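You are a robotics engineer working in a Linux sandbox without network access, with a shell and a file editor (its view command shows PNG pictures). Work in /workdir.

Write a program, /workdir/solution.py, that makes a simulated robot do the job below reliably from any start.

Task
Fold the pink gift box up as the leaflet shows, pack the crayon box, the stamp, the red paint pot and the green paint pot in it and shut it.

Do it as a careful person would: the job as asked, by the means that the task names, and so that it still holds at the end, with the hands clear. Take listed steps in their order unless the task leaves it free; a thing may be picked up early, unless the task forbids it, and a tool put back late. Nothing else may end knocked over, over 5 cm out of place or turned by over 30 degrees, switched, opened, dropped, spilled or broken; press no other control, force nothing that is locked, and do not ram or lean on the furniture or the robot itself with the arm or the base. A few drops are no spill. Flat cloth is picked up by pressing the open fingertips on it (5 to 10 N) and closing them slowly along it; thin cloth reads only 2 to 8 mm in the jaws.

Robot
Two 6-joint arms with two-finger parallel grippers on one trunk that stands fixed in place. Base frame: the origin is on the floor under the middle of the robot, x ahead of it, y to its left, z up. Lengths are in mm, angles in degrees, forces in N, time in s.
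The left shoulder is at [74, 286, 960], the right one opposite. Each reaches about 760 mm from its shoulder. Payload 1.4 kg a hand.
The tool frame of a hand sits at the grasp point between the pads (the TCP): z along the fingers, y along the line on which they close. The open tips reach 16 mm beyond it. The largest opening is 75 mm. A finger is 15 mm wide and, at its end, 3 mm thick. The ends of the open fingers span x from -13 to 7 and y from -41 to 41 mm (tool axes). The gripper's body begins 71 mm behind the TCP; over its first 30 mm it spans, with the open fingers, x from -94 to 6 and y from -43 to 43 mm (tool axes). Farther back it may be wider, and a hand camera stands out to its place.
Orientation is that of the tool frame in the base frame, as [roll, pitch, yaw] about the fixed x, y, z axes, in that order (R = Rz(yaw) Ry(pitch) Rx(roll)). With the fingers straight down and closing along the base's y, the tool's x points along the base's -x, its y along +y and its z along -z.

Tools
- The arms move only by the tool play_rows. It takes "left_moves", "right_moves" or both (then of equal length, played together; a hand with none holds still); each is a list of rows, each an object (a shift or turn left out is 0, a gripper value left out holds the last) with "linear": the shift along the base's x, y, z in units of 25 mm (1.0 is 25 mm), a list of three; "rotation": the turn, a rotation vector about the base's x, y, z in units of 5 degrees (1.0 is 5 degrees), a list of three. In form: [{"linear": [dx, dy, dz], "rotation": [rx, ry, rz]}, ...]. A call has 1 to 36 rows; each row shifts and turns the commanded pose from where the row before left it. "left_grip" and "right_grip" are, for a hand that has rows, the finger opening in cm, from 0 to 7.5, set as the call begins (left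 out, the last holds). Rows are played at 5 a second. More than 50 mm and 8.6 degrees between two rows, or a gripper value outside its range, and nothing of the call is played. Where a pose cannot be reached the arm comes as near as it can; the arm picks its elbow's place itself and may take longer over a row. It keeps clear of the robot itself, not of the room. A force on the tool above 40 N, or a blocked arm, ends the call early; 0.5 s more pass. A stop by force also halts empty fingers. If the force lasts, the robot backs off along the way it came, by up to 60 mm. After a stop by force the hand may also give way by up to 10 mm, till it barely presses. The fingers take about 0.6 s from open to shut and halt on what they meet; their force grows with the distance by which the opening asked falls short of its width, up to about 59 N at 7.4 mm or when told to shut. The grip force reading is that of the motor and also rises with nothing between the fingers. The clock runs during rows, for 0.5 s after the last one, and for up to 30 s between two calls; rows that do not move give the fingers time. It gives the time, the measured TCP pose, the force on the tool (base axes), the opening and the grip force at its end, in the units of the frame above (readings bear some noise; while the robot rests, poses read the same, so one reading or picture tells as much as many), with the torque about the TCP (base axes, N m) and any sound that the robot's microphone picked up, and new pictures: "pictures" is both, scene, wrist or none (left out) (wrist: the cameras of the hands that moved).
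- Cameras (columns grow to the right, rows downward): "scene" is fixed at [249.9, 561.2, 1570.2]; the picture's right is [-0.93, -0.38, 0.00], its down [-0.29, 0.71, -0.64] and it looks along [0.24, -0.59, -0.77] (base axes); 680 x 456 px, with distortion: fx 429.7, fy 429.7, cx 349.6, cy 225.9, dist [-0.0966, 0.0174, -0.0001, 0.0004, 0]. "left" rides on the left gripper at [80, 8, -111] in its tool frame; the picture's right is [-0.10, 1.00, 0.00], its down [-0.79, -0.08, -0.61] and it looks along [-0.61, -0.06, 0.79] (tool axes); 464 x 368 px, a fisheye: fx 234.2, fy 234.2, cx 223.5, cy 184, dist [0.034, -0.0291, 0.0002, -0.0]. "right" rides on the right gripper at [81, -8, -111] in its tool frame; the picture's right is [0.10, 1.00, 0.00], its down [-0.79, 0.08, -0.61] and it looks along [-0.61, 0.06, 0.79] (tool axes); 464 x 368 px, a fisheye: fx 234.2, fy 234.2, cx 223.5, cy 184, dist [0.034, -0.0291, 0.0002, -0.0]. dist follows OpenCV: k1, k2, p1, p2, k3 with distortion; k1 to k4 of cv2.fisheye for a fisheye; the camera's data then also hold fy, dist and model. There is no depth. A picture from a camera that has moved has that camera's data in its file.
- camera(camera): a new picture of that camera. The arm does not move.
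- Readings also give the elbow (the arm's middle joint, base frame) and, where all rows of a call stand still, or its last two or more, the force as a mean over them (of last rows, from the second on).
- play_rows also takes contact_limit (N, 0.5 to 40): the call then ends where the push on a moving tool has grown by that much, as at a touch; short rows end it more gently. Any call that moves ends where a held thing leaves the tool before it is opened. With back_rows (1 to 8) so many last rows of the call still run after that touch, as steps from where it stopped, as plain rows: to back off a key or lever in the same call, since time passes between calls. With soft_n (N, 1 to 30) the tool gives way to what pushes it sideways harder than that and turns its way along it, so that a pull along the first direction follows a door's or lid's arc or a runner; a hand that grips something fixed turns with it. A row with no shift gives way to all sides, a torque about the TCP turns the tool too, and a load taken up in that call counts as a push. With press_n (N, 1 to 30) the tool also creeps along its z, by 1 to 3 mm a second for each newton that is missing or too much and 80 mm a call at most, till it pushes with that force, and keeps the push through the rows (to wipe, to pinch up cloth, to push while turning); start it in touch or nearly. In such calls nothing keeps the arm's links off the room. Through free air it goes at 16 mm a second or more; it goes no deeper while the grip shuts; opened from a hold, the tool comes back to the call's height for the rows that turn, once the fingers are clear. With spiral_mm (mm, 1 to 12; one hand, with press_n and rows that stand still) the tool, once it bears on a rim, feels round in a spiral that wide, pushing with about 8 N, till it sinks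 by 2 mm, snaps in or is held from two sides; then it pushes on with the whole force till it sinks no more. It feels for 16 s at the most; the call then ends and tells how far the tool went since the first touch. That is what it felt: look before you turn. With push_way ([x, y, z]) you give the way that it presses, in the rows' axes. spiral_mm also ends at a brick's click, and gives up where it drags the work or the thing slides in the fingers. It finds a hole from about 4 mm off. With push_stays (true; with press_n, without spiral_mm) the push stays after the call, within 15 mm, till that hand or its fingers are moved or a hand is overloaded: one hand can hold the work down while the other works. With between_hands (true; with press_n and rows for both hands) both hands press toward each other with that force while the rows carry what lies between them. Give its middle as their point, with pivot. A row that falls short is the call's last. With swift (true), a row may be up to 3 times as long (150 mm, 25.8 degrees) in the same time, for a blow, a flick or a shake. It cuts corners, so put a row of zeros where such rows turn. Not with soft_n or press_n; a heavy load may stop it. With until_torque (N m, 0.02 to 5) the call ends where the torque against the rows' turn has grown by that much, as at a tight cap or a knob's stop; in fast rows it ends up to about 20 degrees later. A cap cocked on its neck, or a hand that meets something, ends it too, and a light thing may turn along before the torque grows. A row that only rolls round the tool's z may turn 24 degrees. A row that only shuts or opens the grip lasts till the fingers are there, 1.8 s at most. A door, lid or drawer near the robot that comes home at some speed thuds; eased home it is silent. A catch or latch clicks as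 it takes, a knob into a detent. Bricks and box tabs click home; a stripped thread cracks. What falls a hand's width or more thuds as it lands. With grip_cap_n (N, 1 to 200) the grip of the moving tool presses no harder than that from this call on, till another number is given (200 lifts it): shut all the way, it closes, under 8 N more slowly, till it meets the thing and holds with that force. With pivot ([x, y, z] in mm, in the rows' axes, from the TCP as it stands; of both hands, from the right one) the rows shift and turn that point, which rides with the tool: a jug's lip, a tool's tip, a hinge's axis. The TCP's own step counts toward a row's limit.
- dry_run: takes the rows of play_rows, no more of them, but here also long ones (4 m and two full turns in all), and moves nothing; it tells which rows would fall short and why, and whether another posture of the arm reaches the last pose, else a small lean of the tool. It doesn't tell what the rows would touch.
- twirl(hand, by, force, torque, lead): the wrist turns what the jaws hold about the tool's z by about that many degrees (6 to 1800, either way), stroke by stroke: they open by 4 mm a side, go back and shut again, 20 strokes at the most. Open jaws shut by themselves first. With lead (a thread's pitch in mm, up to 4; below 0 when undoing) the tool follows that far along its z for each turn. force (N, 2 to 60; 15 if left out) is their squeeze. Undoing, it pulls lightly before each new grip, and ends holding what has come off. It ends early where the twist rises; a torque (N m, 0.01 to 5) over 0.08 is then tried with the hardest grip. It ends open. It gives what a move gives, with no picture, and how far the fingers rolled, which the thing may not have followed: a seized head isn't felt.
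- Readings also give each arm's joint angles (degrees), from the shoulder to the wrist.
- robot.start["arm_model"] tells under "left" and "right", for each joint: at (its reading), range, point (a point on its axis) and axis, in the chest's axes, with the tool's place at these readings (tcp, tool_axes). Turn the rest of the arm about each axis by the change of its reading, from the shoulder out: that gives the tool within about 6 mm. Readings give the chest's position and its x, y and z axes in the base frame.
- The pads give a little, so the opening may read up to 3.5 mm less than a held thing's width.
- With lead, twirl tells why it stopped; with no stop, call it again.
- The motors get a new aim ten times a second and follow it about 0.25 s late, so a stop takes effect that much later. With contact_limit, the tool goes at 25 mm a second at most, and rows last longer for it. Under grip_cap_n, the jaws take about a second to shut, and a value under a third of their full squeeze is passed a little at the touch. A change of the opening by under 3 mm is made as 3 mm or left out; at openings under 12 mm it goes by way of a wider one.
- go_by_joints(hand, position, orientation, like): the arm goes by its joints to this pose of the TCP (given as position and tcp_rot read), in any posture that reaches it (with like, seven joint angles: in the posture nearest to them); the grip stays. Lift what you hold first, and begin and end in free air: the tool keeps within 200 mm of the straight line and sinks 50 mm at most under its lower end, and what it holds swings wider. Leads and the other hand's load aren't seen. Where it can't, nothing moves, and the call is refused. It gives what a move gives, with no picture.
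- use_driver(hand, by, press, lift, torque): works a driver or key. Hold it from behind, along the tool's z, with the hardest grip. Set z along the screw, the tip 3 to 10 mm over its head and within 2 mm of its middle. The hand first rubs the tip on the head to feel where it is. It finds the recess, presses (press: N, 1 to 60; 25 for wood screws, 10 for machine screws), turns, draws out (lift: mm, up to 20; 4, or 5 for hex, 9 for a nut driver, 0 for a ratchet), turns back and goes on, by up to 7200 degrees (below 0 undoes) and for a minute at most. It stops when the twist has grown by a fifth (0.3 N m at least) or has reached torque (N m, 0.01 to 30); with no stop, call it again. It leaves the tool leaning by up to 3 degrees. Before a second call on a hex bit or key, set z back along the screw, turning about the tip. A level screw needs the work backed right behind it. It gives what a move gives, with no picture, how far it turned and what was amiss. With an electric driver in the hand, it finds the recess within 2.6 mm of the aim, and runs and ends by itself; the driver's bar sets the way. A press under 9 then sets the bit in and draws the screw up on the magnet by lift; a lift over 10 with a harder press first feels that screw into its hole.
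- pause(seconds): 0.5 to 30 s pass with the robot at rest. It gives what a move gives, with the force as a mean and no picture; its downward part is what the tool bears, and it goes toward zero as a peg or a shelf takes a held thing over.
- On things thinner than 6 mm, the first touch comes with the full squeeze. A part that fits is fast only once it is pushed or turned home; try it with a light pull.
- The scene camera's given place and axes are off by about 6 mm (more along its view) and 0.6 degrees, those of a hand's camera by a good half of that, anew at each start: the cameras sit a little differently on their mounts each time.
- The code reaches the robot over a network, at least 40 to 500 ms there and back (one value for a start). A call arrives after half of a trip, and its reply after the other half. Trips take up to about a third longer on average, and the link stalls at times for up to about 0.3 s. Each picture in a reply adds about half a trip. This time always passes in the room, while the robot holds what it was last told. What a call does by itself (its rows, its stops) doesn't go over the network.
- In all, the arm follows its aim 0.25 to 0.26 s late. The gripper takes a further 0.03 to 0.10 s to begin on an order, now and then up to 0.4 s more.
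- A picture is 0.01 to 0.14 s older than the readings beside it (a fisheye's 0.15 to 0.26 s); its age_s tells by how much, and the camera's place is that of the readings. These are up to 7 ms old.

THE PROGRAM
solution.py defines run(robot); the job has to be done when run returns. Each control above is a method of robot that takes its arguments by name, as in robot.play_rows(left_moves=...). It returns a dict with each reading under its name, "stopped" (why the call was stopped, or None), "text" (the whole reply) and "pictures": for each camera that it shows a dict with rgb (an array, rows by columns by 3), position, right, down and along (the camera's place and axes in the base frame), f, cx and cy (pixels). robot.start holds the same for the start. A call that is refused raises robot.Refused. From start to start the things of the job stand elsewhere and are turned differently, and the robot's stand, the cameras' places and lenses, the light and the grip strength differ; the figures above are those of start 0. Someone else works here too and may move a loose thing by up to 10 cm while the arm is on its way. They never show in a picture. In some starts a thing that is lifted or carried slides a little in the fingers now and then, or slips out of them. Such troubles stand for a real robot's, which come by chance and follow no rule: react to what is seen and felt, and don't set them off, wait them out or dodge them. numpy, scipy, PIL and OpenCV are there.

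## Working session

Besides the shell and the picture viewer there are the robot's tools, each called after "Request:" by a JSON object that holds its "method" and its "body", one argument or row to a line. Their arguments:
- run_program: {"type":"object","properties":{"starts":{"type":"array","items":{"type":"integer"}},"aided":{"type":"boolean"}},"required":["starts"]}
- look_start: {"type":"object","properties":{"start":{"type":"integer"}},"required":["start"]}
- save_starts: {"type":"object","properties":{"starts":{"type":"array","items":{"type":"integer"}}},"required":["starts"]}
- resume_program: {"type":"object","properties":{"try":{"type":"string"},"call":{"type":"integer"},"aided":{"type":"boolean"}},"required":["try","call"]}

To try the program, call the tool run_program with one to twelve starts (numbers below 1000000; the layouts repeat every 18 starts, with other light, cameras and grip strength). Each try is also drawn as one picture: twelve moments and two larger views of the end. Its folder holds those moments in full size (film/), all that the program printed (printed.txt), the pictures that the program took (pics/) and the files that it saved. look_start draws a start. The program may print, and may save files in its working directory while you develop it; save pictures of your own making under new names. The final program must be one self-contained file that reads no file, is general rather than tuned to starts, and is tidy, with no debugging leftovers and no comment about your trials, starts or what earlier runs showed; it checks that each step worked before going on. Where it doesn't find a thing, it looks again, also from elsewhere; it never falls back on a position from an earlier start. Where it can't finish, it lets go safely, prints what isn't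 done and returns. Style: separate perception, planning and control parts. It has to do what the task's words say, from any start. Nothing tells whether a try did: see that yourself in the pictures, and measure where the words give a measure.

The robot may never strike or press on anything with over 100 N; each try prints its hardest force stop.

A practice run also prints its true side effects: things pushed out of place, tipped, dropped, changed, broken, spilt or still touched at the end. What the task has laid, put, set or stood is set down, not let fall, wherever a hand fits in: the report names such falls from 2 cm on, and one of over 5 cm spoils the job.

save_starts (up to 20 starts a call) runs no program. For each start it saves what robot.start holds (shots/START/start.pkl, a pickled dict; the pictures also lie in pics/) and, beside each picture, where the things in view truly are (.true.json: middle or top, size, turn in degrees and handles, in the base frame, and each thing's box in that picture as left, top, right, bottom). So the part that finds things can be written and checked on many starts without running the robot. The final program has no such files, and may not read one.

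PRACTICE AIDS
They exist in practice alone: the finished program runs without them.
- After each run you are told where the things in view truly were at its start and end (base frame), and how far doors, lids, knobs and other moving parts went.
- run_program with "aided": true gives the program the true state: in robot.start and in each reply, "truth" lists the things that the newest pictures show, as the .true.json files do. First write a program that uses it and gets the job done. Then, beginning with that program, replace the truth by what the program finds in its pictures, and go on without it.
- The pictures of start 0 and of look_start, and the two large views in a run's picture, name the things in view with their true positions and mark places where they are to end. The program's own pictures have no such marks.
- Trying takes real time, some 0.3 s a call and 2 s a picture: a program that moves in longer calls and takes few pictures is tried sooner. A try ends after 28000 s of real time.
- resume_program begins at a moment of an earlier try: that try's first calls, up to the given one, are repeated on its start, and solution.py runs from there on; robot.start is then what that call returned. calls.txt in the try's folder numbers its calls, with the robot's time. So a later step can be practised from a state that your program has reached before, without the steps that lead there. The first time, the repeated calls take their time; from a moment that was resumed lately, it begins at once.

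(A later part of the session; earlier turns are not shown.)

```bash
cd /workdir; cat src/3_act.py; cat dev/h.py
```

```text
# ======================================================================================
# Control: playing strokes on soft arms
# ======================================================================================

LONGEST_PULL = 0.085    # m by which a command may lie beyond the tool before the arm counts as blocked


class Halted(Trouble):
    """A move ended early."""


class Arms:
    """Moves the hands to true poses, allowing for the arms' estimated errors and for their give."""

    def __init__(self, robot, estimate):
        self.robot, self.estimate, self.readings = robot, estimate, robot.start
        self.command = {hand: self.read_pose(hand) for hand in HANDS}
        self.holds, self.adrift, self.clicks = {}, set(), 0

    def read_pose(self, hand):
        roll, pitch, yaw = self.readings[hand + '_tcp_rot']
        return vec(*self.readings[hand + '_position']), rot_z(yaw) @ rot_y(pitch) @ rot_x(roll)

    def joints(self, hand):
        return inverse(self.read_pose(hand), hand)

    def gap(self, hand):
        return self.readings[hand + '_finger_gap']

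    def station(self, hand, box, spot=TIP):
        """Where the hand is, in the frame of this box."""
        position, rotation = self.estimate.tool_pose(self.joints(hand), hand)
        back = rot_z(-box[2])
        return Station(back @ (position + rotation @ spot - [box[0], box[1], TABLE]), back @ rotation, spot)

    def picture(self, camera):
        return View(self.robot.camera(camera=camera)['pictures'][camera])

    def settle(self, hand):
        """A stop leaves the commanded pose known only roughly. In free air a move by the joints makes it exact."""
        if hand in self.adrift:
            pose, now = self.read_pose(hand), self.readings
            with suppress(self.robot.Refused):
                self.readings = self.robot.go_by_joints(
                    hand=hand, position=list(now[hand + '_position']), orientation=list(now[hand + '_tcp_rot']),
                    like=list(now[hand + '_joint angles']))
                self.command[hand] = pose
                self.adrift.remove(hand)

    def aim(self, hand, station, box):
        """The pose to command so that the hand truly is at the station and exerts its force."""
        position, rotation = wanted = placed(station, box)
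        for _ in range(3):
            reached = self.estimate.tool_pose(inverse((position, rotation), hand), hand)
            position, rotation = position + wanted[0] - reached[0], wanted[1] @ reached[1].T @ rotation
        q = inverse((position, rotation), hand)
        if station.force is not None:
            bearing = station.spot if station.bearing is None else station.bearing
            give = lever_arms(q, hand, position + rotation @ bearing) @ rot_z(box[2]) @ station.force / JOINT_STIFFNESS
            pull = np.linalg.norm(give @ lever_arms(q, hand, position))
            q = q + np.degrees(give) * min(1, LONGEST_PULL / (pull + 1e-9))
        return forward(np.clip(q, JOINT_LOW, JOINT_HIGH), hand)

    def _rows(self, hand, poses, pace):
        """The pose after each row on the way through these poses. Wide turns follow the joints, without sinking."""
        rows, last = [], self.command[hand]
        for pose in poses:
            between = []
            if np.linalg.norm(turn_of(pose[1] @ last[1].T)) > 25:
                floor = [-np.inf, -np.inf, min(last[0][2], pose[0][2])]
                joints = np.linspace(inverse(last, hand), inverse(pose, hand), 5)[1:-1]
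                between = [(np.maximum(p, floor), r) for p, r in (forward(q, hand) for q in joints)]
            for step in between + [pose]:
                shift, rotation = step[0] - last[0], turn_of(step[1] @ last[1].T)
                count = int(max(np.linalg.norm(shift) / pace, np.linalg.norm(rotation) / 8.4)) + 1
                rows += [(last[0] + shift * k, turn(rotation * k) @ last[1]) for k in np.linspace(0, 1, count + 1)[1:]]
                last = step
        return rows

    def _call(self, hand, rows, stroke):
        """Plays up to 36 rows, keeps track of the commanded poses, and gives the reason for an early end, if any."""
        starts, other = [self.command[hand]] + rows, other_hand(hand)
        moves = [{'linear': ((b[0] - a[0]) / 25).tolist(), 'rotation': (turn_of(b[1] @ a[1].T) / 5).tolist()}
                 for a, b in zip(starts, rows)]
        grip = {} if stroke.gap is None else {hand + '_grip': float(np.clip(stroke.gap, 0, 75)) / 10}
        resting = self.read_pose(other)
        try:
            self.readings = self.robot.play_rows(**{hand + '_moves': moves}, **grip, grip_cap_n=stroke.cap)
        except self.robot.Refused as refusal:
            return str(refusal)
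        self.clicks += self.readings['text'].count('click')
        if self.readings['stopped']:
            self.command, self.adrift = {hand: self.read_pose(hand), other: resting}, set(HANDS)
            return self.readings['stopped']
        short = re.search(r'out of reach.*?row (\d+)', self.readings['text'])
        if short:
            pressing = np.linalg.norm(self.readings[hand + '_ft_force']) > 10
            self.command[hand] = starts[int(short[1]) - 1] if pressing else self.read_pose(hand)
            self.adrift.add(hand)
            return 'out of reach'
        self.command[hand] = rows[-1]
        return None

    def _send(self, hand, poses, stroke):
        """Goes through commanded poses. A stop slackens the other hand too, so its hold is then taken up again."""
        other = other_hand(hand)
        held = self.command[other]
        rows = self._rows(hand, poses, stroke.pace) + [poses[-1]] * stroke.rest
        for first in range(0, len(rows), 36):
            stopped = self._call(hand, rows[first:first + 36], stroke)
            if stopped:
                if other in self.holds and self.command[other] is not held:
                    self._call(other, self._rows(other, [held], 20)[:36], Stroke([]))
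                return stopped
        return None

    def play(self, hand, strokes, box=None, carrying=False):
        """Plays strokes that are given in the frame of the box as it is estimated, or of another one."""
        box = self.estimate.box if box is None else box
        for stroke in strokes:
            poses = [self.aim(hand, station, box) for station in stroke.stations] or [self.command[hand]]
            for tries_left in (2, 1, 0):
                stopped = self._send(hand, poses, stroke)
                if not stopped:
                    break
                if carrying or 'left the tool' not in stopped or not tries_left:
                    raise Halted(f'the {hand} hand was halted ({stopped})')
                poses = poses[np.argmin([np.linalg.norm(pose[0] - self.command[hand][0]) for pose in poses]):]

    def hold(self, hand, begin, end):
        """Begins a hold, which lasts till let_go plays the strokes that end it."""
        self.play(hand, begin)
        self.holds[hand] = end

    def let_go(self, hand):
        self.play(hand, self.holds.pop(hand, []))

    def _make_up(self, hand, goal, box, extra, most):
        """Where the hand has got to, and the extra force that makes up for most of its lag."""
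        position, rotation = self.read_pose(hand)
        levers = lever_arms(self.joints(hand), hand, position + rotation @ goal.spot) @ rot_z(box[2])
        here = self.station(hand, box, goal.spot).point
        extra = extra + 0.8e-3 * np.linalg.solve(levers.T @ (levers / JOINT_STIFFNESS[:, None]), goal.point - here)
        return here, extra * min(1, most / (np.linalg.norm(extra) + 1e-9))

    def steer(self, hand, stations, extra, most=6):
        """Goes to one station after another, making up for each lag at the next. Gives the extra force so learnt."""
        for goal in stations:
            self.play(hand, [Stroke([goal._replace(force=goal.force + extra)], pace=10, rest=1)])
            here, extra = self._make_up(hand, goal, self.estimate.box, extra, most)
            self.note(hand, goal, goal.point - here, extra, 0)
        return extra

    def follow(self, hand, strokes, most=11):
        """Pushes along strokes of one station each, against a load that is known only roughly.

        The aim stays two stations ahead of the hand, and a hand that lags pushes harder, by up to most.
        Tells whether it got to the end.
        """
        box, extra, reached, stuck = self.estimate.box, np.zeros(3), 0, 0
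        path = [stroke.stations[0] for stroke in strokes]
        while stuck < 7:
            ahead = min(reached + 2, len(path) - 1)
            goal = path[ahead]
            self.play(hand, [strokes[ahead]._replace(stations=[goal._replace(force=goal.force + extra)])])
            if ahead == len(path) - 1:
                return True
            here, extra = self._make_up(hand, goal, box, extra, most)
            gain = np.argmin([np.linalg.norm(station.point - here) for station in path[reached:ahead + 2]])
            reached, stuck = reached + gain, 0 if gain else stuck + 1
            self.note(hand, goal, goal.point - here, extra, reached)
        return False

    def note(self, *what):
        pass

    def withdraw(self, hand, gap):
        """Opens the jaws and lifts the hand straight up from where it is."""
        here = self.station(hand, BASE_FRAME)
        above = within_reach(here._replace(point=vec(*here.point[:2], max(here.point[2] + 30, 90))), hand, BASE_FRAME)
        for stroke in Stroke([here._replace(point=here.point + 2 * UP)], gap), Stroke([above], pace=25):
            with suppress(Halted):
                self.play(hand, [stroke], BASE_FRAME)

    def attempt(self, hand, strokes, box=None, gap=None):
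        """Plays the strokes and tells whether they ran through. If not, the hand is withdrawn with that gap."""
        try:
            self.play(hand, strokes, box)
        except Halted:
            self.withdraw(hand, gap)
            return False
        return True
"""practice harness: loads src/*.py, spies on the robot, keeps checkpoints"""
import glob,pickle,time,sys,os,threading
for _f in sorted(glob.glob('/workdir/src/[0-9]_*.py')):exec(compile(open(_f).read(),_f,'exec'))
import builtins
cv2.setNumThreads(1)
LOUD=[True]
def print(*a,**k):
    t=' '.join(map(str,a))
    if LOUD[0] or any(w in t for w in('TROUBLE','WATCHDOG','calls','!!')):builtins.print(*a,**k)
    if not LOUD[0]:
        with open('log.txt','a') as f:builtins.print(*a,file=f)
np.set_printoptions(precision=1,suppress=True,linewidth=170)
TN={'front':'front wall','top':'wall top','inner':'inner wall','back':'back wall','lid':'lid','flap':'lid flap'}
for _m,_w in(('-','right'),('+','left')):TN.update({'side'+_m:_w+' side','front ear'+_m:_w+' front ear','back ear'+_m:_w+' back ear','wing'+_m:_w+' lid wing'})
SH={n:''.join(w[0] for w in n.strip('+-').split())+n[-1] if n[-1] in'+-' else n for n in PANELS}
def watchdog(spy,total,idle=400):
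    t0=time.time()
    def w():
        for _ in range(100000):
            time.sleep(2)
            if time.time()-t0>total or time.time()-spy.beat>idle:
                print('WATCHDOG',flush=True);import faulthandler;faulthandler.dump_traceback(sys.stderr)
                import _thread;_thread.interrupt_main();time.sleep(20);os._exit(3)
    threading.Thread(target=w,daemon=True).start()
def key(r):return np.r_[r['t']*.3,r['left_position'],r['right_position'],r['left_finger_gap']*.3,r['right_finger_gap']*.3]
class Spy:
    def __init__(s,robot,total=1500):
        s.r=robot;s.start=robot.start;s.Refused=robot.Refused;s.last=robot.start;s.truth={};s.fresh={};s.job=None;s.beat=time.time();s.n=0;s.blob=None;s.snaps=0
        s.note(robot.start);watchdog(s,total);s.f=open('ck.pkl','wb');s.mock=type(robot).__name__=='Mock'
    def note(s,r):
        s.beat=time.time()
        if 'left_position' in r:s.last=r
        if r.get('truth'):s.fresh={x['name']:x for x in r['truth']};s.truth.update(s.fresh)
    def keep(s):
        j=s.job
        if j is None:return
        blob=pickle.dumps(({k:v for k,v in j.__dict__.items() if k not in('arms','estimate')},j.estimate.__dict__,s.truth))
        pickle.dump((key(s.last),{k:v for k,v in j.arms.__dict__.items() if k not in('robot','estimate','readings')},None if blob==s.blob else blob,{k:v for k,v in s.last.items() if k not in('pictures','truth','arm_model')}),s.f);s.blob=blob;s.f.flush()
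    def __getattr__(s,name):
        def call(**k):
            s.keep();r=getattr(s.r,name)(**k);s.note(r);s.n+=1
            for l in r['text'].split('\n'):
                if ':' not in l[:26] and 'joints allow' not in l and l.strip() and name!='camera' or any(w in l for w in('sound','click','reach','short','heard')):print('   >>',s.n,l[:170])
            if name=='camera' and not s.mock:
                p=dict(r['pictures'][k['camera']]);p['rgb']=cv2.imencode('.png',p['rgb'])[1]
                pickle.dump(dict(cam=k['camera'],pic=p,last={k:v for k,v in s.last.items() if k!='pictures'},truth=s.truth,est=s.job.estimate.__dict__),open('snap%03d.pkl'%s.snaps,'wb'))
            s.snaps+=name=='camera'
            return r
        return call
    def restore(s,run):
        best=None
        for e in records(run):
            d=abs(e[0]-key(s.start)).max()
            if best is None or d<=best[0]+1e-6:best=(d,e)
        j=s.job;a,b,t=pickle.loads(best[1][2]);j.__dict__.update(a);j.estimate.__dict__.update(b);j.arms.__dict__.update(best[1][1]);s.truth={**t,**s.truth};print('restored %.1f'%best[0])
def records(run):
    f=open(glob.glob('/workdir/runs/%s*/ck.pkl'%(run if type(run)==str else '%03d_'%run))[0],'rb');blob=None
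    for _ in range(5000):
        try:e=pickle.load(f)
        except EOFError:return
        blob=e[2] or blob;yield e[0],e[1],blob,e[3]
_aim=Arms.aim
def _aim2(s,hand,station,box):
    m=joint_margin(placed(station,box),hand)
    if m<2:print('   MARGIN',hand,round(m,1),station.point,inverse(placed(station,box),hand))
    return _aim(s,hand,station,box)
Arms.aim=_aim2
def balls(pose,hand):
    P=arm_chain(inverse(pose,hand),hand)[0];B=[np.c_[pose[0]+HAND_BALLS[:,:3]@pose[1].T,HAND_BALLS[:,3]]]
    for a,b,r in((1,2,42),(2,3,36),(3,4,36)):B.append(np.c_[np.linspace(P[a],P[b],8),np.full(8,r)])
    return np.vstack(B)
def apart(L,R):
    a,b=balls(L,'left'),balls(R,'right');return (np.linalg.norm(a[:,None,:3]-b[None,:,:3],axis=-1)-a[:,None,3]-b[None,:,3]).min()
_rows0=Arms._rows
def _rows2(s,hand,poses,pace):
    rows=_rows0(s,hand,poses,pace)
    if DevJob.spy.mock:
        o=s.command['left' if hand=='right' else 'right'];m=999
        for P,R in rows:m=min(m,apart((P,R),o) if hand=='left' else apart(o,(P,R)))
        if m<int(os.environ.get('NEAR',15)):print('   NEAR',hand,[f.name for f in __import__('traceback').extract_stack() if '4_job' in f.filename or 'solution' in f.filename][2:],round(m),P)
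    return rows
Arms._rows=_rows2
def _note(s,hand,goal,lag,extra,u):
    j=DevJob.spy.job
    if j.spy.mock:return
    print('   f',u,(goal.point-lag).round(),'lag',lag.round(),'F',(goal.force+extra)[1:],'gap %.0f gf %.0f'%(s.gap(hand),s.readings[hand+'_gripper_force']))
    j.nf=getattr(j,'nf',0)+1
    if getattr(j,'watch',None) and j.nf%j.watch[1]==0:j.true('',j.watch[0])
Arms.note=_note
def true_box(T):b=T['pink gift box'];return vec(*b['centre'][:2],b['yaw']-180)
class DevJob(Job):
    def __init__(s,robot,run=None,total=1500):
        spy=Spy(robot,total);super().__init__(spy);spy.job=s;DevJob.spy=spy
        if run is not None and robot.start['t']>0:spy.restore(run)
    def glance(s,hand,touching=False):
        E=s.estimate;un=[n for k in E.unsure for n in k]
        if s.spy.mock:E.unsure.clear();s.arms.clicks+=1;return True
        ok=super().glance(hand,touching);T=s.spy.truth;txt=''
        if T:
            e=E.box-true_box(T);e[2]=wrap(e[2]);F=s.spy.fresh;txt=str(e)
            for n in PANELS:
                a=F.get('pink gift box '+TN[n],{}).get('now')
                if a is not None and(n in un or abs(a-E.angle(n))>4):txt+=' %s %.0f/%.0f'%(SH[n],E.angle(n),a)
        else:txt=str(E.box)+' '.join(' %s %.0f'%(SH[n],E.angle(n)) for n in un)
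        print(' see%d'%(s.spy.snaps-1),'t%.0f'%s.spy.last['t'],hand[0],'ok' if ok else 'NO','%d/%d'%E.quality[:2],txt,'?%s'%list(E.unsure) if E.unsure else '');return ok
    def spot(s,name,near,reach):
        if s.spy.mock:
            t=s.spy.truth[name];k=s.__dict__.setdefault('mk',{}).setdefault(name,[vec(*t['centre'][:2],8),t['yaw']])
            if reach==90:k[0]=k[0]-50*unit(k[0]-vec(60,-300,8))
            if near[1]>-20:k[:]=[near,s.estimate.box[2]]
            s.seen[name]=tuple(k)
            return tuple(k)
        r=super().spot(name,near,reach);t=s.spy.fresh.get(name)
        print(' spot%d'%(s.spy.snaps-1),'t%.0f'%s.spy.last['t'],name[:5],r and(r[0],r[1],s.in_box(r[0]) if r[0][1]>-30 else ''),'err %s %.0f'%(r[0][:2]-t['centre'][:2],wrap(r[1]-t['yaw'],GOODS[name].period or 1)) if t and r else '');return r
    def carry(s,good,picking):
        g=Arms.gap
        if s.spy.mock:Arms.gap=lambda s,h:good.width
        r=super().carry(good,picking);Arms.gap=g
        return r
    def true(s,tag='',cam='scene',adopt=False):
        s.arms.picture(cam);F=s.spy.fresh;T=s.spy.truth
        A={n:F['pink gift box '+TN[n]]['now'] for n in PANELS if 'pink gift box '+TN[n] in F}
        print(' TRUE%d'%(s.spy.snaps-1),tag,true_box(T),'z',T['pink gift box']['centre'][2],' '.join('%s=%.0f'%(SH[n],a) for n,a in A.items() if abs(a-getattr(s,'shown',{}).get(n,0))>.9))
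        s.shown={**getattr(s,'shown',{}),**{n:a for n,a in A.items() if abs(a-getattr(s,'shown',{}).get(n,0))>.9}}
        if adopt:
            for n,a in A.items():s.estimate.panel_moved(n,a,spread=1);s.estimate.unsure.pop((n,),None)
    def lower_lid(s):print('  -- lower_lid call',s.spy.n);super().lower_lid();s.true('lowered')
    def tuck_flap(s,fold):print('  -- tuck',fold,'call',s.spy.n);super().tuck_flap(fold);print('  -- press call',s.spy.n)
    def park(s,h):
        if getattr(s,'watch',None):s.true('before park')
        super().park(h)
    def squeeze_wall(s):
        g=Arms.gap
        if s.spy.mock:Arms.gap=lambda s,h:8
        r=super().squeeze_wall();Arms.gap=g;print('  squeezed',r);return r
    def sync(s,h):
        L=s.spy.last;s.arms.readings=s.spy.go_by_joints(hand=h,position=list(L[h+'_position']),orientation=list(L[h+'_tcp_rot']),like=list(L[h+'_joint angles']))
        r=L[h+'_tcp_rot'];s.arms.command[h]=(vec(*L[h+'_position']),rot_z(r[2])@rot_y(r[1])@rot_x(r[0]))
    def st(s,tag,h):
        x=s.arms.station(h,s.estimate.box);L=s.spy.last
        print('  ',tag,h[0],'tip',x.point,'lean',-np.degrees(np.arcsin(x.attitude[:2,2])),'F',rot_z(-s.estimate.box[2])@L[h+'_ft_force'],'gap',L[h+'_finger_gap'],'gf',L[h+'_gripper_force'],'t%.0f'%L['t'])
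    def trace(s,h,strokes,cam=None,skip=0):
        for i,k in enumerate(strokes):
            s.arms.play(h,[k])
            if i>=skip:
                s.st('s%d'%i,h)
                if cam:s.true('',cam)
def split(strokes,n=1):
    out=[]
    for k in strokes:
        S=k.stations
        out+=[k._replace(stations=S[i:i+n]) for i in range(0,len(S),n)] or [k]
    return out
def main(robot,plan,run=None,total=1500,loud=True):
    LOUD[0]=loud or type(robot).__name__=='Mock'
    j=DevJob(robot,run,total);t0=time.time()
    try:plan(j)
    except Trouble as e:print('TROUBLE',e)
    j.spy.keep();print('calls',j.spy.n,'t',j.spy.last['t'],'real %.0f cpu %.0f'%(time.time()-t0,time.process_time()))
```

```bash
cd /workdir; cat src/4_job.py
```

```text
# ======================================================================================
# The job: each step is played, looked at and repeated where it fell short
# ======================================================================================

class Job:
    def __init__(self, robot):
        self.estimate = Estimate()
        self.arms = Arms(robot, self.estimate)
        self.press = 27.5
        self.places = {}
        self.seen = {}

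    # ---- Looking

    def angles(self):
        return {name: self.estimate.angle(name) for name in PANELS}

    def glance(self, hand, touching=False):
        if not touching:
            self.arms.settle(hand)
        return self.estimate.absorb(self.arms.picture(hand), hand, self.arms.joints(hand), self.arms.gap(hand))

    def view_from(self, hand, station):
        self.arms.attempt(hand, [Stroke([station], 75, rest=1)])
        return self.glance(hand)

    def look(self, hand, target=(0, 0), height=120):
        """Updates the estimate from where the hand is and, if that does not show enough, from elsewhere."""
        if self.glance(hand) and not self.estimate.unsure:
            return
        for attempt, station in enumerate(viewpoints(vec(*target), hand, self.estimate.box, height)[:4]):
            if self.view_from(hand, station) and (not self.estimate.unsure or attempt > 0):
                self.estimate.unsure.clear()
                return
        raise Trouble('the box was not found')

    def approach(self, hand, plan):
        """Goes to where a plan begins, looks from there, and gives the plan as it then stands."""
        first = plan()[0]
        self.arms.play(hand, [first._replace(stations=first.stations[:1], rest=1)])
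        self.estimate.box_moved(3)
        self.glance(hand)
        return plan()

    def learn_arm(self, hand, target):
        """Views of the box in several postures tell the arm's errors. Gives how many of them showed it."""
        box, shown = self.estimate.box, 0
        to_shoulder = rot_z(-box[2]) @ (shoulder(hand) - placed(Station(vec(*target, 0), np.eye(3)), box)[0])
        heading = np.degrees(np.arctan2(to_shoulder[1], to_shoulder[0]))
        for roll, lean, height in ((80, 0, 130), (0, -20, 100), (-80, 20, 90), (0, 0, 80)):
            camera = cos_sin(heading + roll)
            station = Station(vec(*(target - 30 * camera), height), attitude(camera, cos_sin(heading + 90), lean))
            if joint_margin(placed(station, box), hand) > 9:
                shown += self.view_from(hand, station)
        return shown

    def find_box(self):
        self.arms.play('right', overhead(300, -330, 190), BASE_FRAME)
        for aside in (None, (300, 480, 200), (320, -20, 200)):
            if aside:
                self.arms.play('left', overhead(*aside), BASE_FRAME)
            scene = self.arms.picture('scene')
            self.places = box_places(table_edge(scene))
            self.estimate.box_moved(15 if aside else 0, search_box(scene, vec(430, 210, 0), np.zeros(len(PANELS)), 200, 48)[1])
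            self.glance('left')
            if self.learn_arm('left', vec(-30, -40)) >= 2:
                return
        raise Trouble('the box was not found')

    # ---- Holding and sliding the box

    def park(self, hand):
        self.arms.play(hand, overhead(0, -170, 130, 0) if hand == 'left' else overhead(40, 330, 150, 0))

    def hold(self, hand, plan):
        self.arms.hold(hand, self.approach(hand, lambda: plan[0]), plan[1])

    def clear_of_trunk(self):
        """Drags a blank that lies too near for the hand to get at its near side."""
        for _ in range(3):
            box = self.estimate.box
            if box[0] > 385:
                return
            shift = vec(410 - box[0], 0, 0)
            self.arms.attempt('left', drag(box, shift), BASE_FRAME, 75)
            self.estimate.box_moved(15, box + shift)
            self.look('left')

    def slide_box(self, hand, grips, goals):
        """Takes the box by a raised wall, with the handiest of these grips, and slides it through these places."""
        for _ in range(3):
            grip = max(grips, key=lambda grip: least_margin([Stroke(slide_path(grip, self.estimate.box, goals))],
                                                            hand, BASE_FRAME))
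            def above():
                return within_reach(grip._replace(point=grip.point + 70 * UP), hand, self.estimate.box)

            self.arms.play(hand, self.approach(hand, lambda: [Stroke([above()], 36), Stroke([grip], pace=25),
                                                              Stroke([], 0, cap=22)]))
            self.arms.play(hand, [Stroke(slide_path(grip, self.estimate.box, goals), pace=40, cap=22, rest=1)],
                           BASE_FRAME)
            self.estimate.box_moved(8, goals[-1])
            self.arms.play(hand, [Stroke([], 36), Stroke([above()], pace=40, rest=1)])
            self.look(hand)
            if (abs(self.estimate.box - goals[-1]) < [25, 25, 10]).all():
                return
            goals = [goal for goal in goals[:-1] if goal[2] < self.estimate.box[2]] + goals[-1:]
        raise Trouble('the box could not be slid')

    def slide_by_side(self, name, goals):
        self.slide_box('left', [wall_grip(name, self.estimate.angle(name), side, 17) for side in (-1, 1)], goals)

    # ---- Folding

    def pinch(self, name, end):
        """One round of pinching a panel up. Tells whether it was overfolded, and None if the hand was halted."""
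        def plan():
            return max((pinch_round(name, self.estimate.angle(name), end, side, self.press) for side in (-1, 1)),
                       key=lambda choice: least_margin(choice[0][:1], 'left', self.estimate.box))

        if self.estimate.angle(name) < 6:
            self.approach('left', lambda: plan()[0])
        angle, (strokes, overfolds) = self.estimate.angle(name), plan()
        if not self.arms.attempt('left', strokes, gap=75):
            self.press, overfolds = max(self.press - 1.5, 23), False
        self.estimate.box_moved(3)
        self.estimate.panel_moved(name, 0.69 * end - 30 if overfolds else angle + 14, angle - 8, 105)
        for ear in (other for other in PANELS if HINGES[other][0] == name and 'ear' in other and overfolds):
            self.estimate.panel_moved(ear, self.estimate.angle(ear), spread=3)
        self.look('left', HINGES[name][1])
        return overfolds

    def crease(self, name, wanted, end, ease=4):
        """Folds a panel over, in rounds, till it springs back to no less than the wanted angle."""
        for _ in range(14):
            if self.estimate.angle(name) >= wanted:
                return
            if self.pinch(name, end):
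                wanted -= ease
        raise Trouble(f'the {name} does not stay up')

    def fold_sides_and_wings(self):
        self.clear_of_trunk()
        self.crease('side-', 84, 163, 2)
        clear = vec(self.places['wing'][0][0], self.estimate.box[1] + 60, 0)
        self.slide_by_side('side-', [clear] + self.places['wing'])
        self.crease('wing-', 86, 171, 1.5)
        self.slide_by_side('side-', self.places['turn'])
        self.crease('side+', 82, 163, 2)
        self.crease('wing+', 86, 171, 1.5)
        self.crease('flap', 36, 95)
        self.slide_by_side('side+', self.places['front'])

    def tuck_ears(self, hand, end):
        for mark in '-+':
            name, side = f'{end} ear{mark}', 'side' + mark
            for tries in range(4):
                if self.estimate.angle(name) > 78 - 3 * tries:
                    break
                if tries == 3:
                    raise Trouble(f'the {name} does not stay in')
                self.arms.attempt(hand, self.approach(
                    hand, lambda: ear_fold(name, self.estimate.angle(side), self.estimate.angle(name))), gap=45)
                self.estimate.box_moved(3)
                self.estimate.panel_moved(side, self.estimate.angle(side), spread=2)
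                self.estimate.panel_moved(name, 83, -4, 104)
                self.look(hand, (0, np.sign(HINGES[name][1][1]) * 140))

    def lift_strip(self):
        for _ in range(4):
            if strip_edge(self.angles())[1] > 36:
                return
            self.arms.attempt('right', self.approach('right', lambda: strip_lift(self.angles())), gap=60)
            self.estimate.panel_moved('top', self.estimate.angle('top') + 3)
            self.estimate.panel_moved('front', 30, -2, 60)
            self.look('right', (0, 150))
        raise Trouble('the front strip could not be lifted')

    def fold_front_ears(self):
        self.park('left')
        self.learn_arm('right', vec(10, 150))
        self.park('right')
        self.pinch('top', 0)
        self.hold('left', hold_down((0, -30), attitude((1, 0), (0, -1), 25), 30))
        self.tuck_ears('right', 'front')
        self.lift_strip()

    def roll_front_wall(self):
        self.arms.let_go('left')
        self.hold('left', brace(30))
        self.estimate.panel_moved('side+', 89)
        for _ in range(3):
            angles = self.angles()
            strokes, bend = (wall_raise(angles), 4) if angles['top'] + angles['inner'] < 30 else bent_wall_raise(angles)
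            try:
                self.arms.play('right', strokes)
                if not self.arms.follow('right', wall_roll(bend)):
                    raise Halted('the strip jams')
                squeezed = self.squeeze_wall()
            except Halted:
                self.arms.withdraw('right', 50)
                squeezed = False
            if self.wall_is_rolled(squeezed):
                return
        raise Trouble('the front wall could not be rolled over')

    def squeeze_wall(self):
        """Tells whether the jaws came down to the doubled wall's thickness."""
        for _ in range(3):
            self.arms.play('right', wall_squeeze())
            squeezed = self.arms.gap('right') < 12
            if squeezed:
                break
        self.arms.play('right', wall_release())
        return squeezed

    def wall_is_rolled(self, squeezed):
        """Looks at the front wall, which has sprung back or, if it was squeezed, may stand doubled."""
        sprung = [(front, top, inner) for front in range(56, 32, -4) for top in (50, 58, 40, 26, 8)
                  for inner in (40, 55, 28, 14, 2)]
        self.estimate.panels_moved(('front', 'top', 'inner'), [(90, 76, 103), (89, 84, 95)] * squeezed + sprung)
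        for name in ('side-', 'side+', 'front ear-', 'front ear+'):
            self.estimate.panel_moved(name, self.estimate.angle(name))
        self.estimate.box_moved(3)
        self.look('right', (0, 120))
        return self.estimate.angle('front') > 75

    def lock_front_wall(self):
        """Presses the wall till both its tabs have clicked into the floor."""
        self.arms.let_go('left')
        self.park('left')
        for force in (22, 26, 30):
            self.arms.attempt('right', self.approach('right', lambda: wall_press(force)), gap=70)
            if self.arms.clicks >= 2:
                break
        for name in ('front', 'top', 'inner', 'side-', 'side+', 'front ear-', 'front ear+'):
            self.estimate.panel_moved(name, 89.5, spread=1)

    def raise_back_wall(self):
        self.slide_box('right', [Station(vec(0, 73, 20), attitude((1, 0)))], self.places['pack'])
        self.hold('right', hold_down((0, 12), attitude((1, 0), (0, 1), 35), 22))
        self.tuck_ears('left', 'back')
        self.arms.play('left', self.approach('left', lambda: lid_lift(self.angles())))
        self.estimate.panel_moved('back', 17, -2, 40)
        self.glance('left')
        slope = max(self.estimate.angle('back') + self.estimate.angle('lid'), 15)
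        self.arms.play('left', lid_approach(slope) + lid_push(slope, 126) + lid_push(126, 60, 0)
                       + [Stroke([on_lid(60, clear=30)])])
        self.arms.let_go('right')
        self.estimate.box_moved(3)
        self.estimate.panel_moved('back', 50, 0, 70)
        self.estimate.panel_moved('lid', 14, 0, 40)
        self.look('right', (0, 30))

    # ---- Packing

    def in_box(self, place):
        box = self.estimate.box
        return rot_z(-box[2])[:2, :2] @ (place[:2] - box[:2])

    def spot(self, name, near, reach):
        """Notes all things that the right hand's camera shows. Gives the foot and yaw of this one, or None."""
        self.arms.settle('right')
        view = self.estimate.locate(self.arms.picture('right'), 'right', self.arms.joints('right'))
        found = {other: find_good(view, good, vec(*near[:2], BOARD), 330) for other, good in GOODS.items()}
        found[name] = find_good(view, GOODS[name], near, reach) or found[name]
        for other, rough in found.items():
            if rough:
                level = CARD if (abs(self.in_box(rough[0])) < [86, 76]).all() else BOARD
                self.seen[other] = find_good(view, GOODS[other], vec(*rough[0][:2], level), 20) or rough
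        return found[name] and self.seen[name]

    def search(self, name):
        """Finds a thing, from one place after another."""
        box = self.estimate.box
        lookouts = [(400, -220), (box[0] + 20, box[1] - 50), (480, -330), (300, -330), (470, -120), (380, -480)]
        for x, y in lookouts:
            self.arms.attempt('right', overhead(x, y, 130), BASE_FRAME)
            found = self.spot(name, vec(x, y, BOARD), 330)
            if found:
                return found
        raise Trouble(f'the {name} was not found')

    def is_packed(self, name, place, yaw):
        good, turned = GOODS[name], yaw - self.estimate.box[2]
        extent = abs(cos_sin(turned)) * good.length + abs(cos_sin(turned + 90)) * good.width if good.period else good.width
        return (abs(self.in_box(place) - [0, -5]) + extent / 2 < [79, 63]).all()

    def pack(self, name):
        good, deeper = GOODS[name], 0
        found = self.seen.get(name) or self.search(name)
        for _ in range(10):
            place, yaw = found
            if self.is_packed(name, place, yaw):
                return
            heading = best_heading(good, place, yaw, [seen[0] for other, seen in self.seen.items() if other != name])
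            if heading is None:
                self.arms.attempt('right', draw_nearer(good, place, yaw), BASE_FRAME)
                found = self.spot(name, place, 90) or self.search(name)
                continue
            self.arms.play('right', pick_up(good, place, heading)[:1], BASE_FRAME)
            found = self.spot(name, place, 40)
            if found and np.linalg.norm(found[0] - place) < 25 and abs(wrap(found[1] - yaw, good.period or 1)) < 20:
                place, heading = found[0], heading + wrap(found[1] - yaw, good.period or 1)
                if self.carry(good, pick_up(good, place - UP * deeper, heading)):
                    place = placed(Station(vec(*good.place, 0), np.eye(3), np.zeros(3)), self.estimate.box)[0] * [1, 1, 0]
                else:
                    deeper = 4
                found = self.spot(name, place + UP * CARD, 40)
            found = found or self.search(name)
        raise Trouble(f'the {name} could not be packed')

    def carry(self, good, picking):
        """Takes a thing and sets it in the box. False if it was missed or lost on the way."""
        laying, leaving = put_down(good)
        try:
            self.arms.play('right', picking[:3], BASE_FRAME)
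            for strokes, frame in ((picking[3:], BASE_FRAME), (laying[:1], None), (laying[1:], None)):
                if abs(self.arms.gap('right') - good.width + 1) > 8:
                    raise Halted('nothing is held')
                self.arms.play('right', strokes, frame, carrying=True)
        except Halted:
            self.arms.withdraw('right', good.width + 16)
            return False
        self.arms.play('right', leaving)
        return True

    def pack_goods(self):
        """Packs one thing after another, and again those that a last look does not show in the box."""
        missing = list(GOODS)
        for _ in range(3):
            for name in missing:
                self.pack(name)
            missing = [name for name in GOODS if not self.is_packed(name, *self.seen[name])]
            if not missing:
                return
        raise Trouble(f'the {missing[0]} does not stay in the box')

    # ---- Shutting

    def lower_lid(self):
        """The left hand pushes the lid nearly shut while the right one keeps the box from sliding."""
        slope = self.estimate.angle('back') + self.estimate.angle('lid') - 8
        self.arms.play('right', [Stroke([fence(100, 130), fence(95, 40)], 0, 35), Stroke([fence(79, 38)], pace=15)])
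        self.arms.play('left', lid_approach(slope) + lid_push(slope, 155))
        self.estimate.box_moved(3)
        self.estimate.panel_moved('back', 88, spread=2)
        self.estimate.panel_moved('lid', 67, 55, 80)

    def tuck_flap(self, fold):
        """The right hand takes the lid over by its flap and steers that in, while the left one backs the box."""
        flap = self.estimate.angle('flap')
        self.arms.play('right', [Stroke([fence(108, 62), fence(116, 100), on_flap(155, flap, flap, 22)], pace=25, rest=1)])
        self.glance('right')
        extra = self.arms.steer('right', [on_flap(slope, flap + bend, flap) for slope, bend in ((155, 0), (158, 6))],
                                np.zeros(3))
        self.arms.play('left', [Stroke([on_lid(155, clear=30)], pace=20)])
        self.arms.hold('left', *back_stop(22))
        self.estimate.box_moved(3)
        self.estimate.panel_moved('back', 85, spread=2)
        self.estimate.panel_moved('lid', 73, spread=3)
        self.estimate.panel_moved('flap', flap + 6)
        self.glance('right', touching=True)
        self.arms.steer('right', flap_tuck(flap + 6, fold), extra)

    def lid_is_shut(self):
        """Looks at the lid, which either lies shut or has sprung back."""
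        sprung = [(back, lid, 55) for back in (50, 58, 84) for lid in range(40, 86, 5)]
        self.estimate.panels_moved(('back', 'lid', 'flap'), [(86, 93, 90), (86, 89, 92)] + sprung)
        self.estimate.box_moved(4)
        self.look('right', (0, 120), 150)
        return self.estimate.angle('back') + self.estimate.angle('lid') > 174

    def shut_lid(self):
        """The flap must stay springy to hold the lid, so it is bent no farther than it takes to get it in."""
        for fold in (100, 107, 114, 120):
            try:
                self.lower_lid()
                self.tuck_flap(fold)
                self.arms.play('right', lid_press())
            except Halted:
                self.arms.withdraw('right', 0)
            self.arms.let_go('left')
            self.park('left')
            if self.lid_is_shut():
                return
        raise Trouble('the lid does not stay shut')

    def stand_clear(self):
        for hand in HANDS:
            with suppress(Halted):
                self.arms.let_go(hand)
            self.arms.withdraw(hand, 75)


def run(robot):
    job = Job(robot)
    steps = [('finding the box', job.find_box), ('the side walls and lid wings', job.fold_sides_and_wings),
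             ('the front ears', job.fold_front_ears), ('the front wall', job.roll_front_wall),
             ("the front wall's tabs", job.lock_front_wall), ('the back wall', job.raise_back_wall),
             ('packing', job.pack_goods), ('shutting the lid', job.shut_lid)]
    try:
        while steps:
            steps[0][1]()
            del steps[0]
        print('The box is folded, packed and shut.')
    except Trouble as trouble:
        print(f'Stopped because {trouble}. Not done: {", ".join(name for name, _ in steps)}.')
    job.stand_clear()
```

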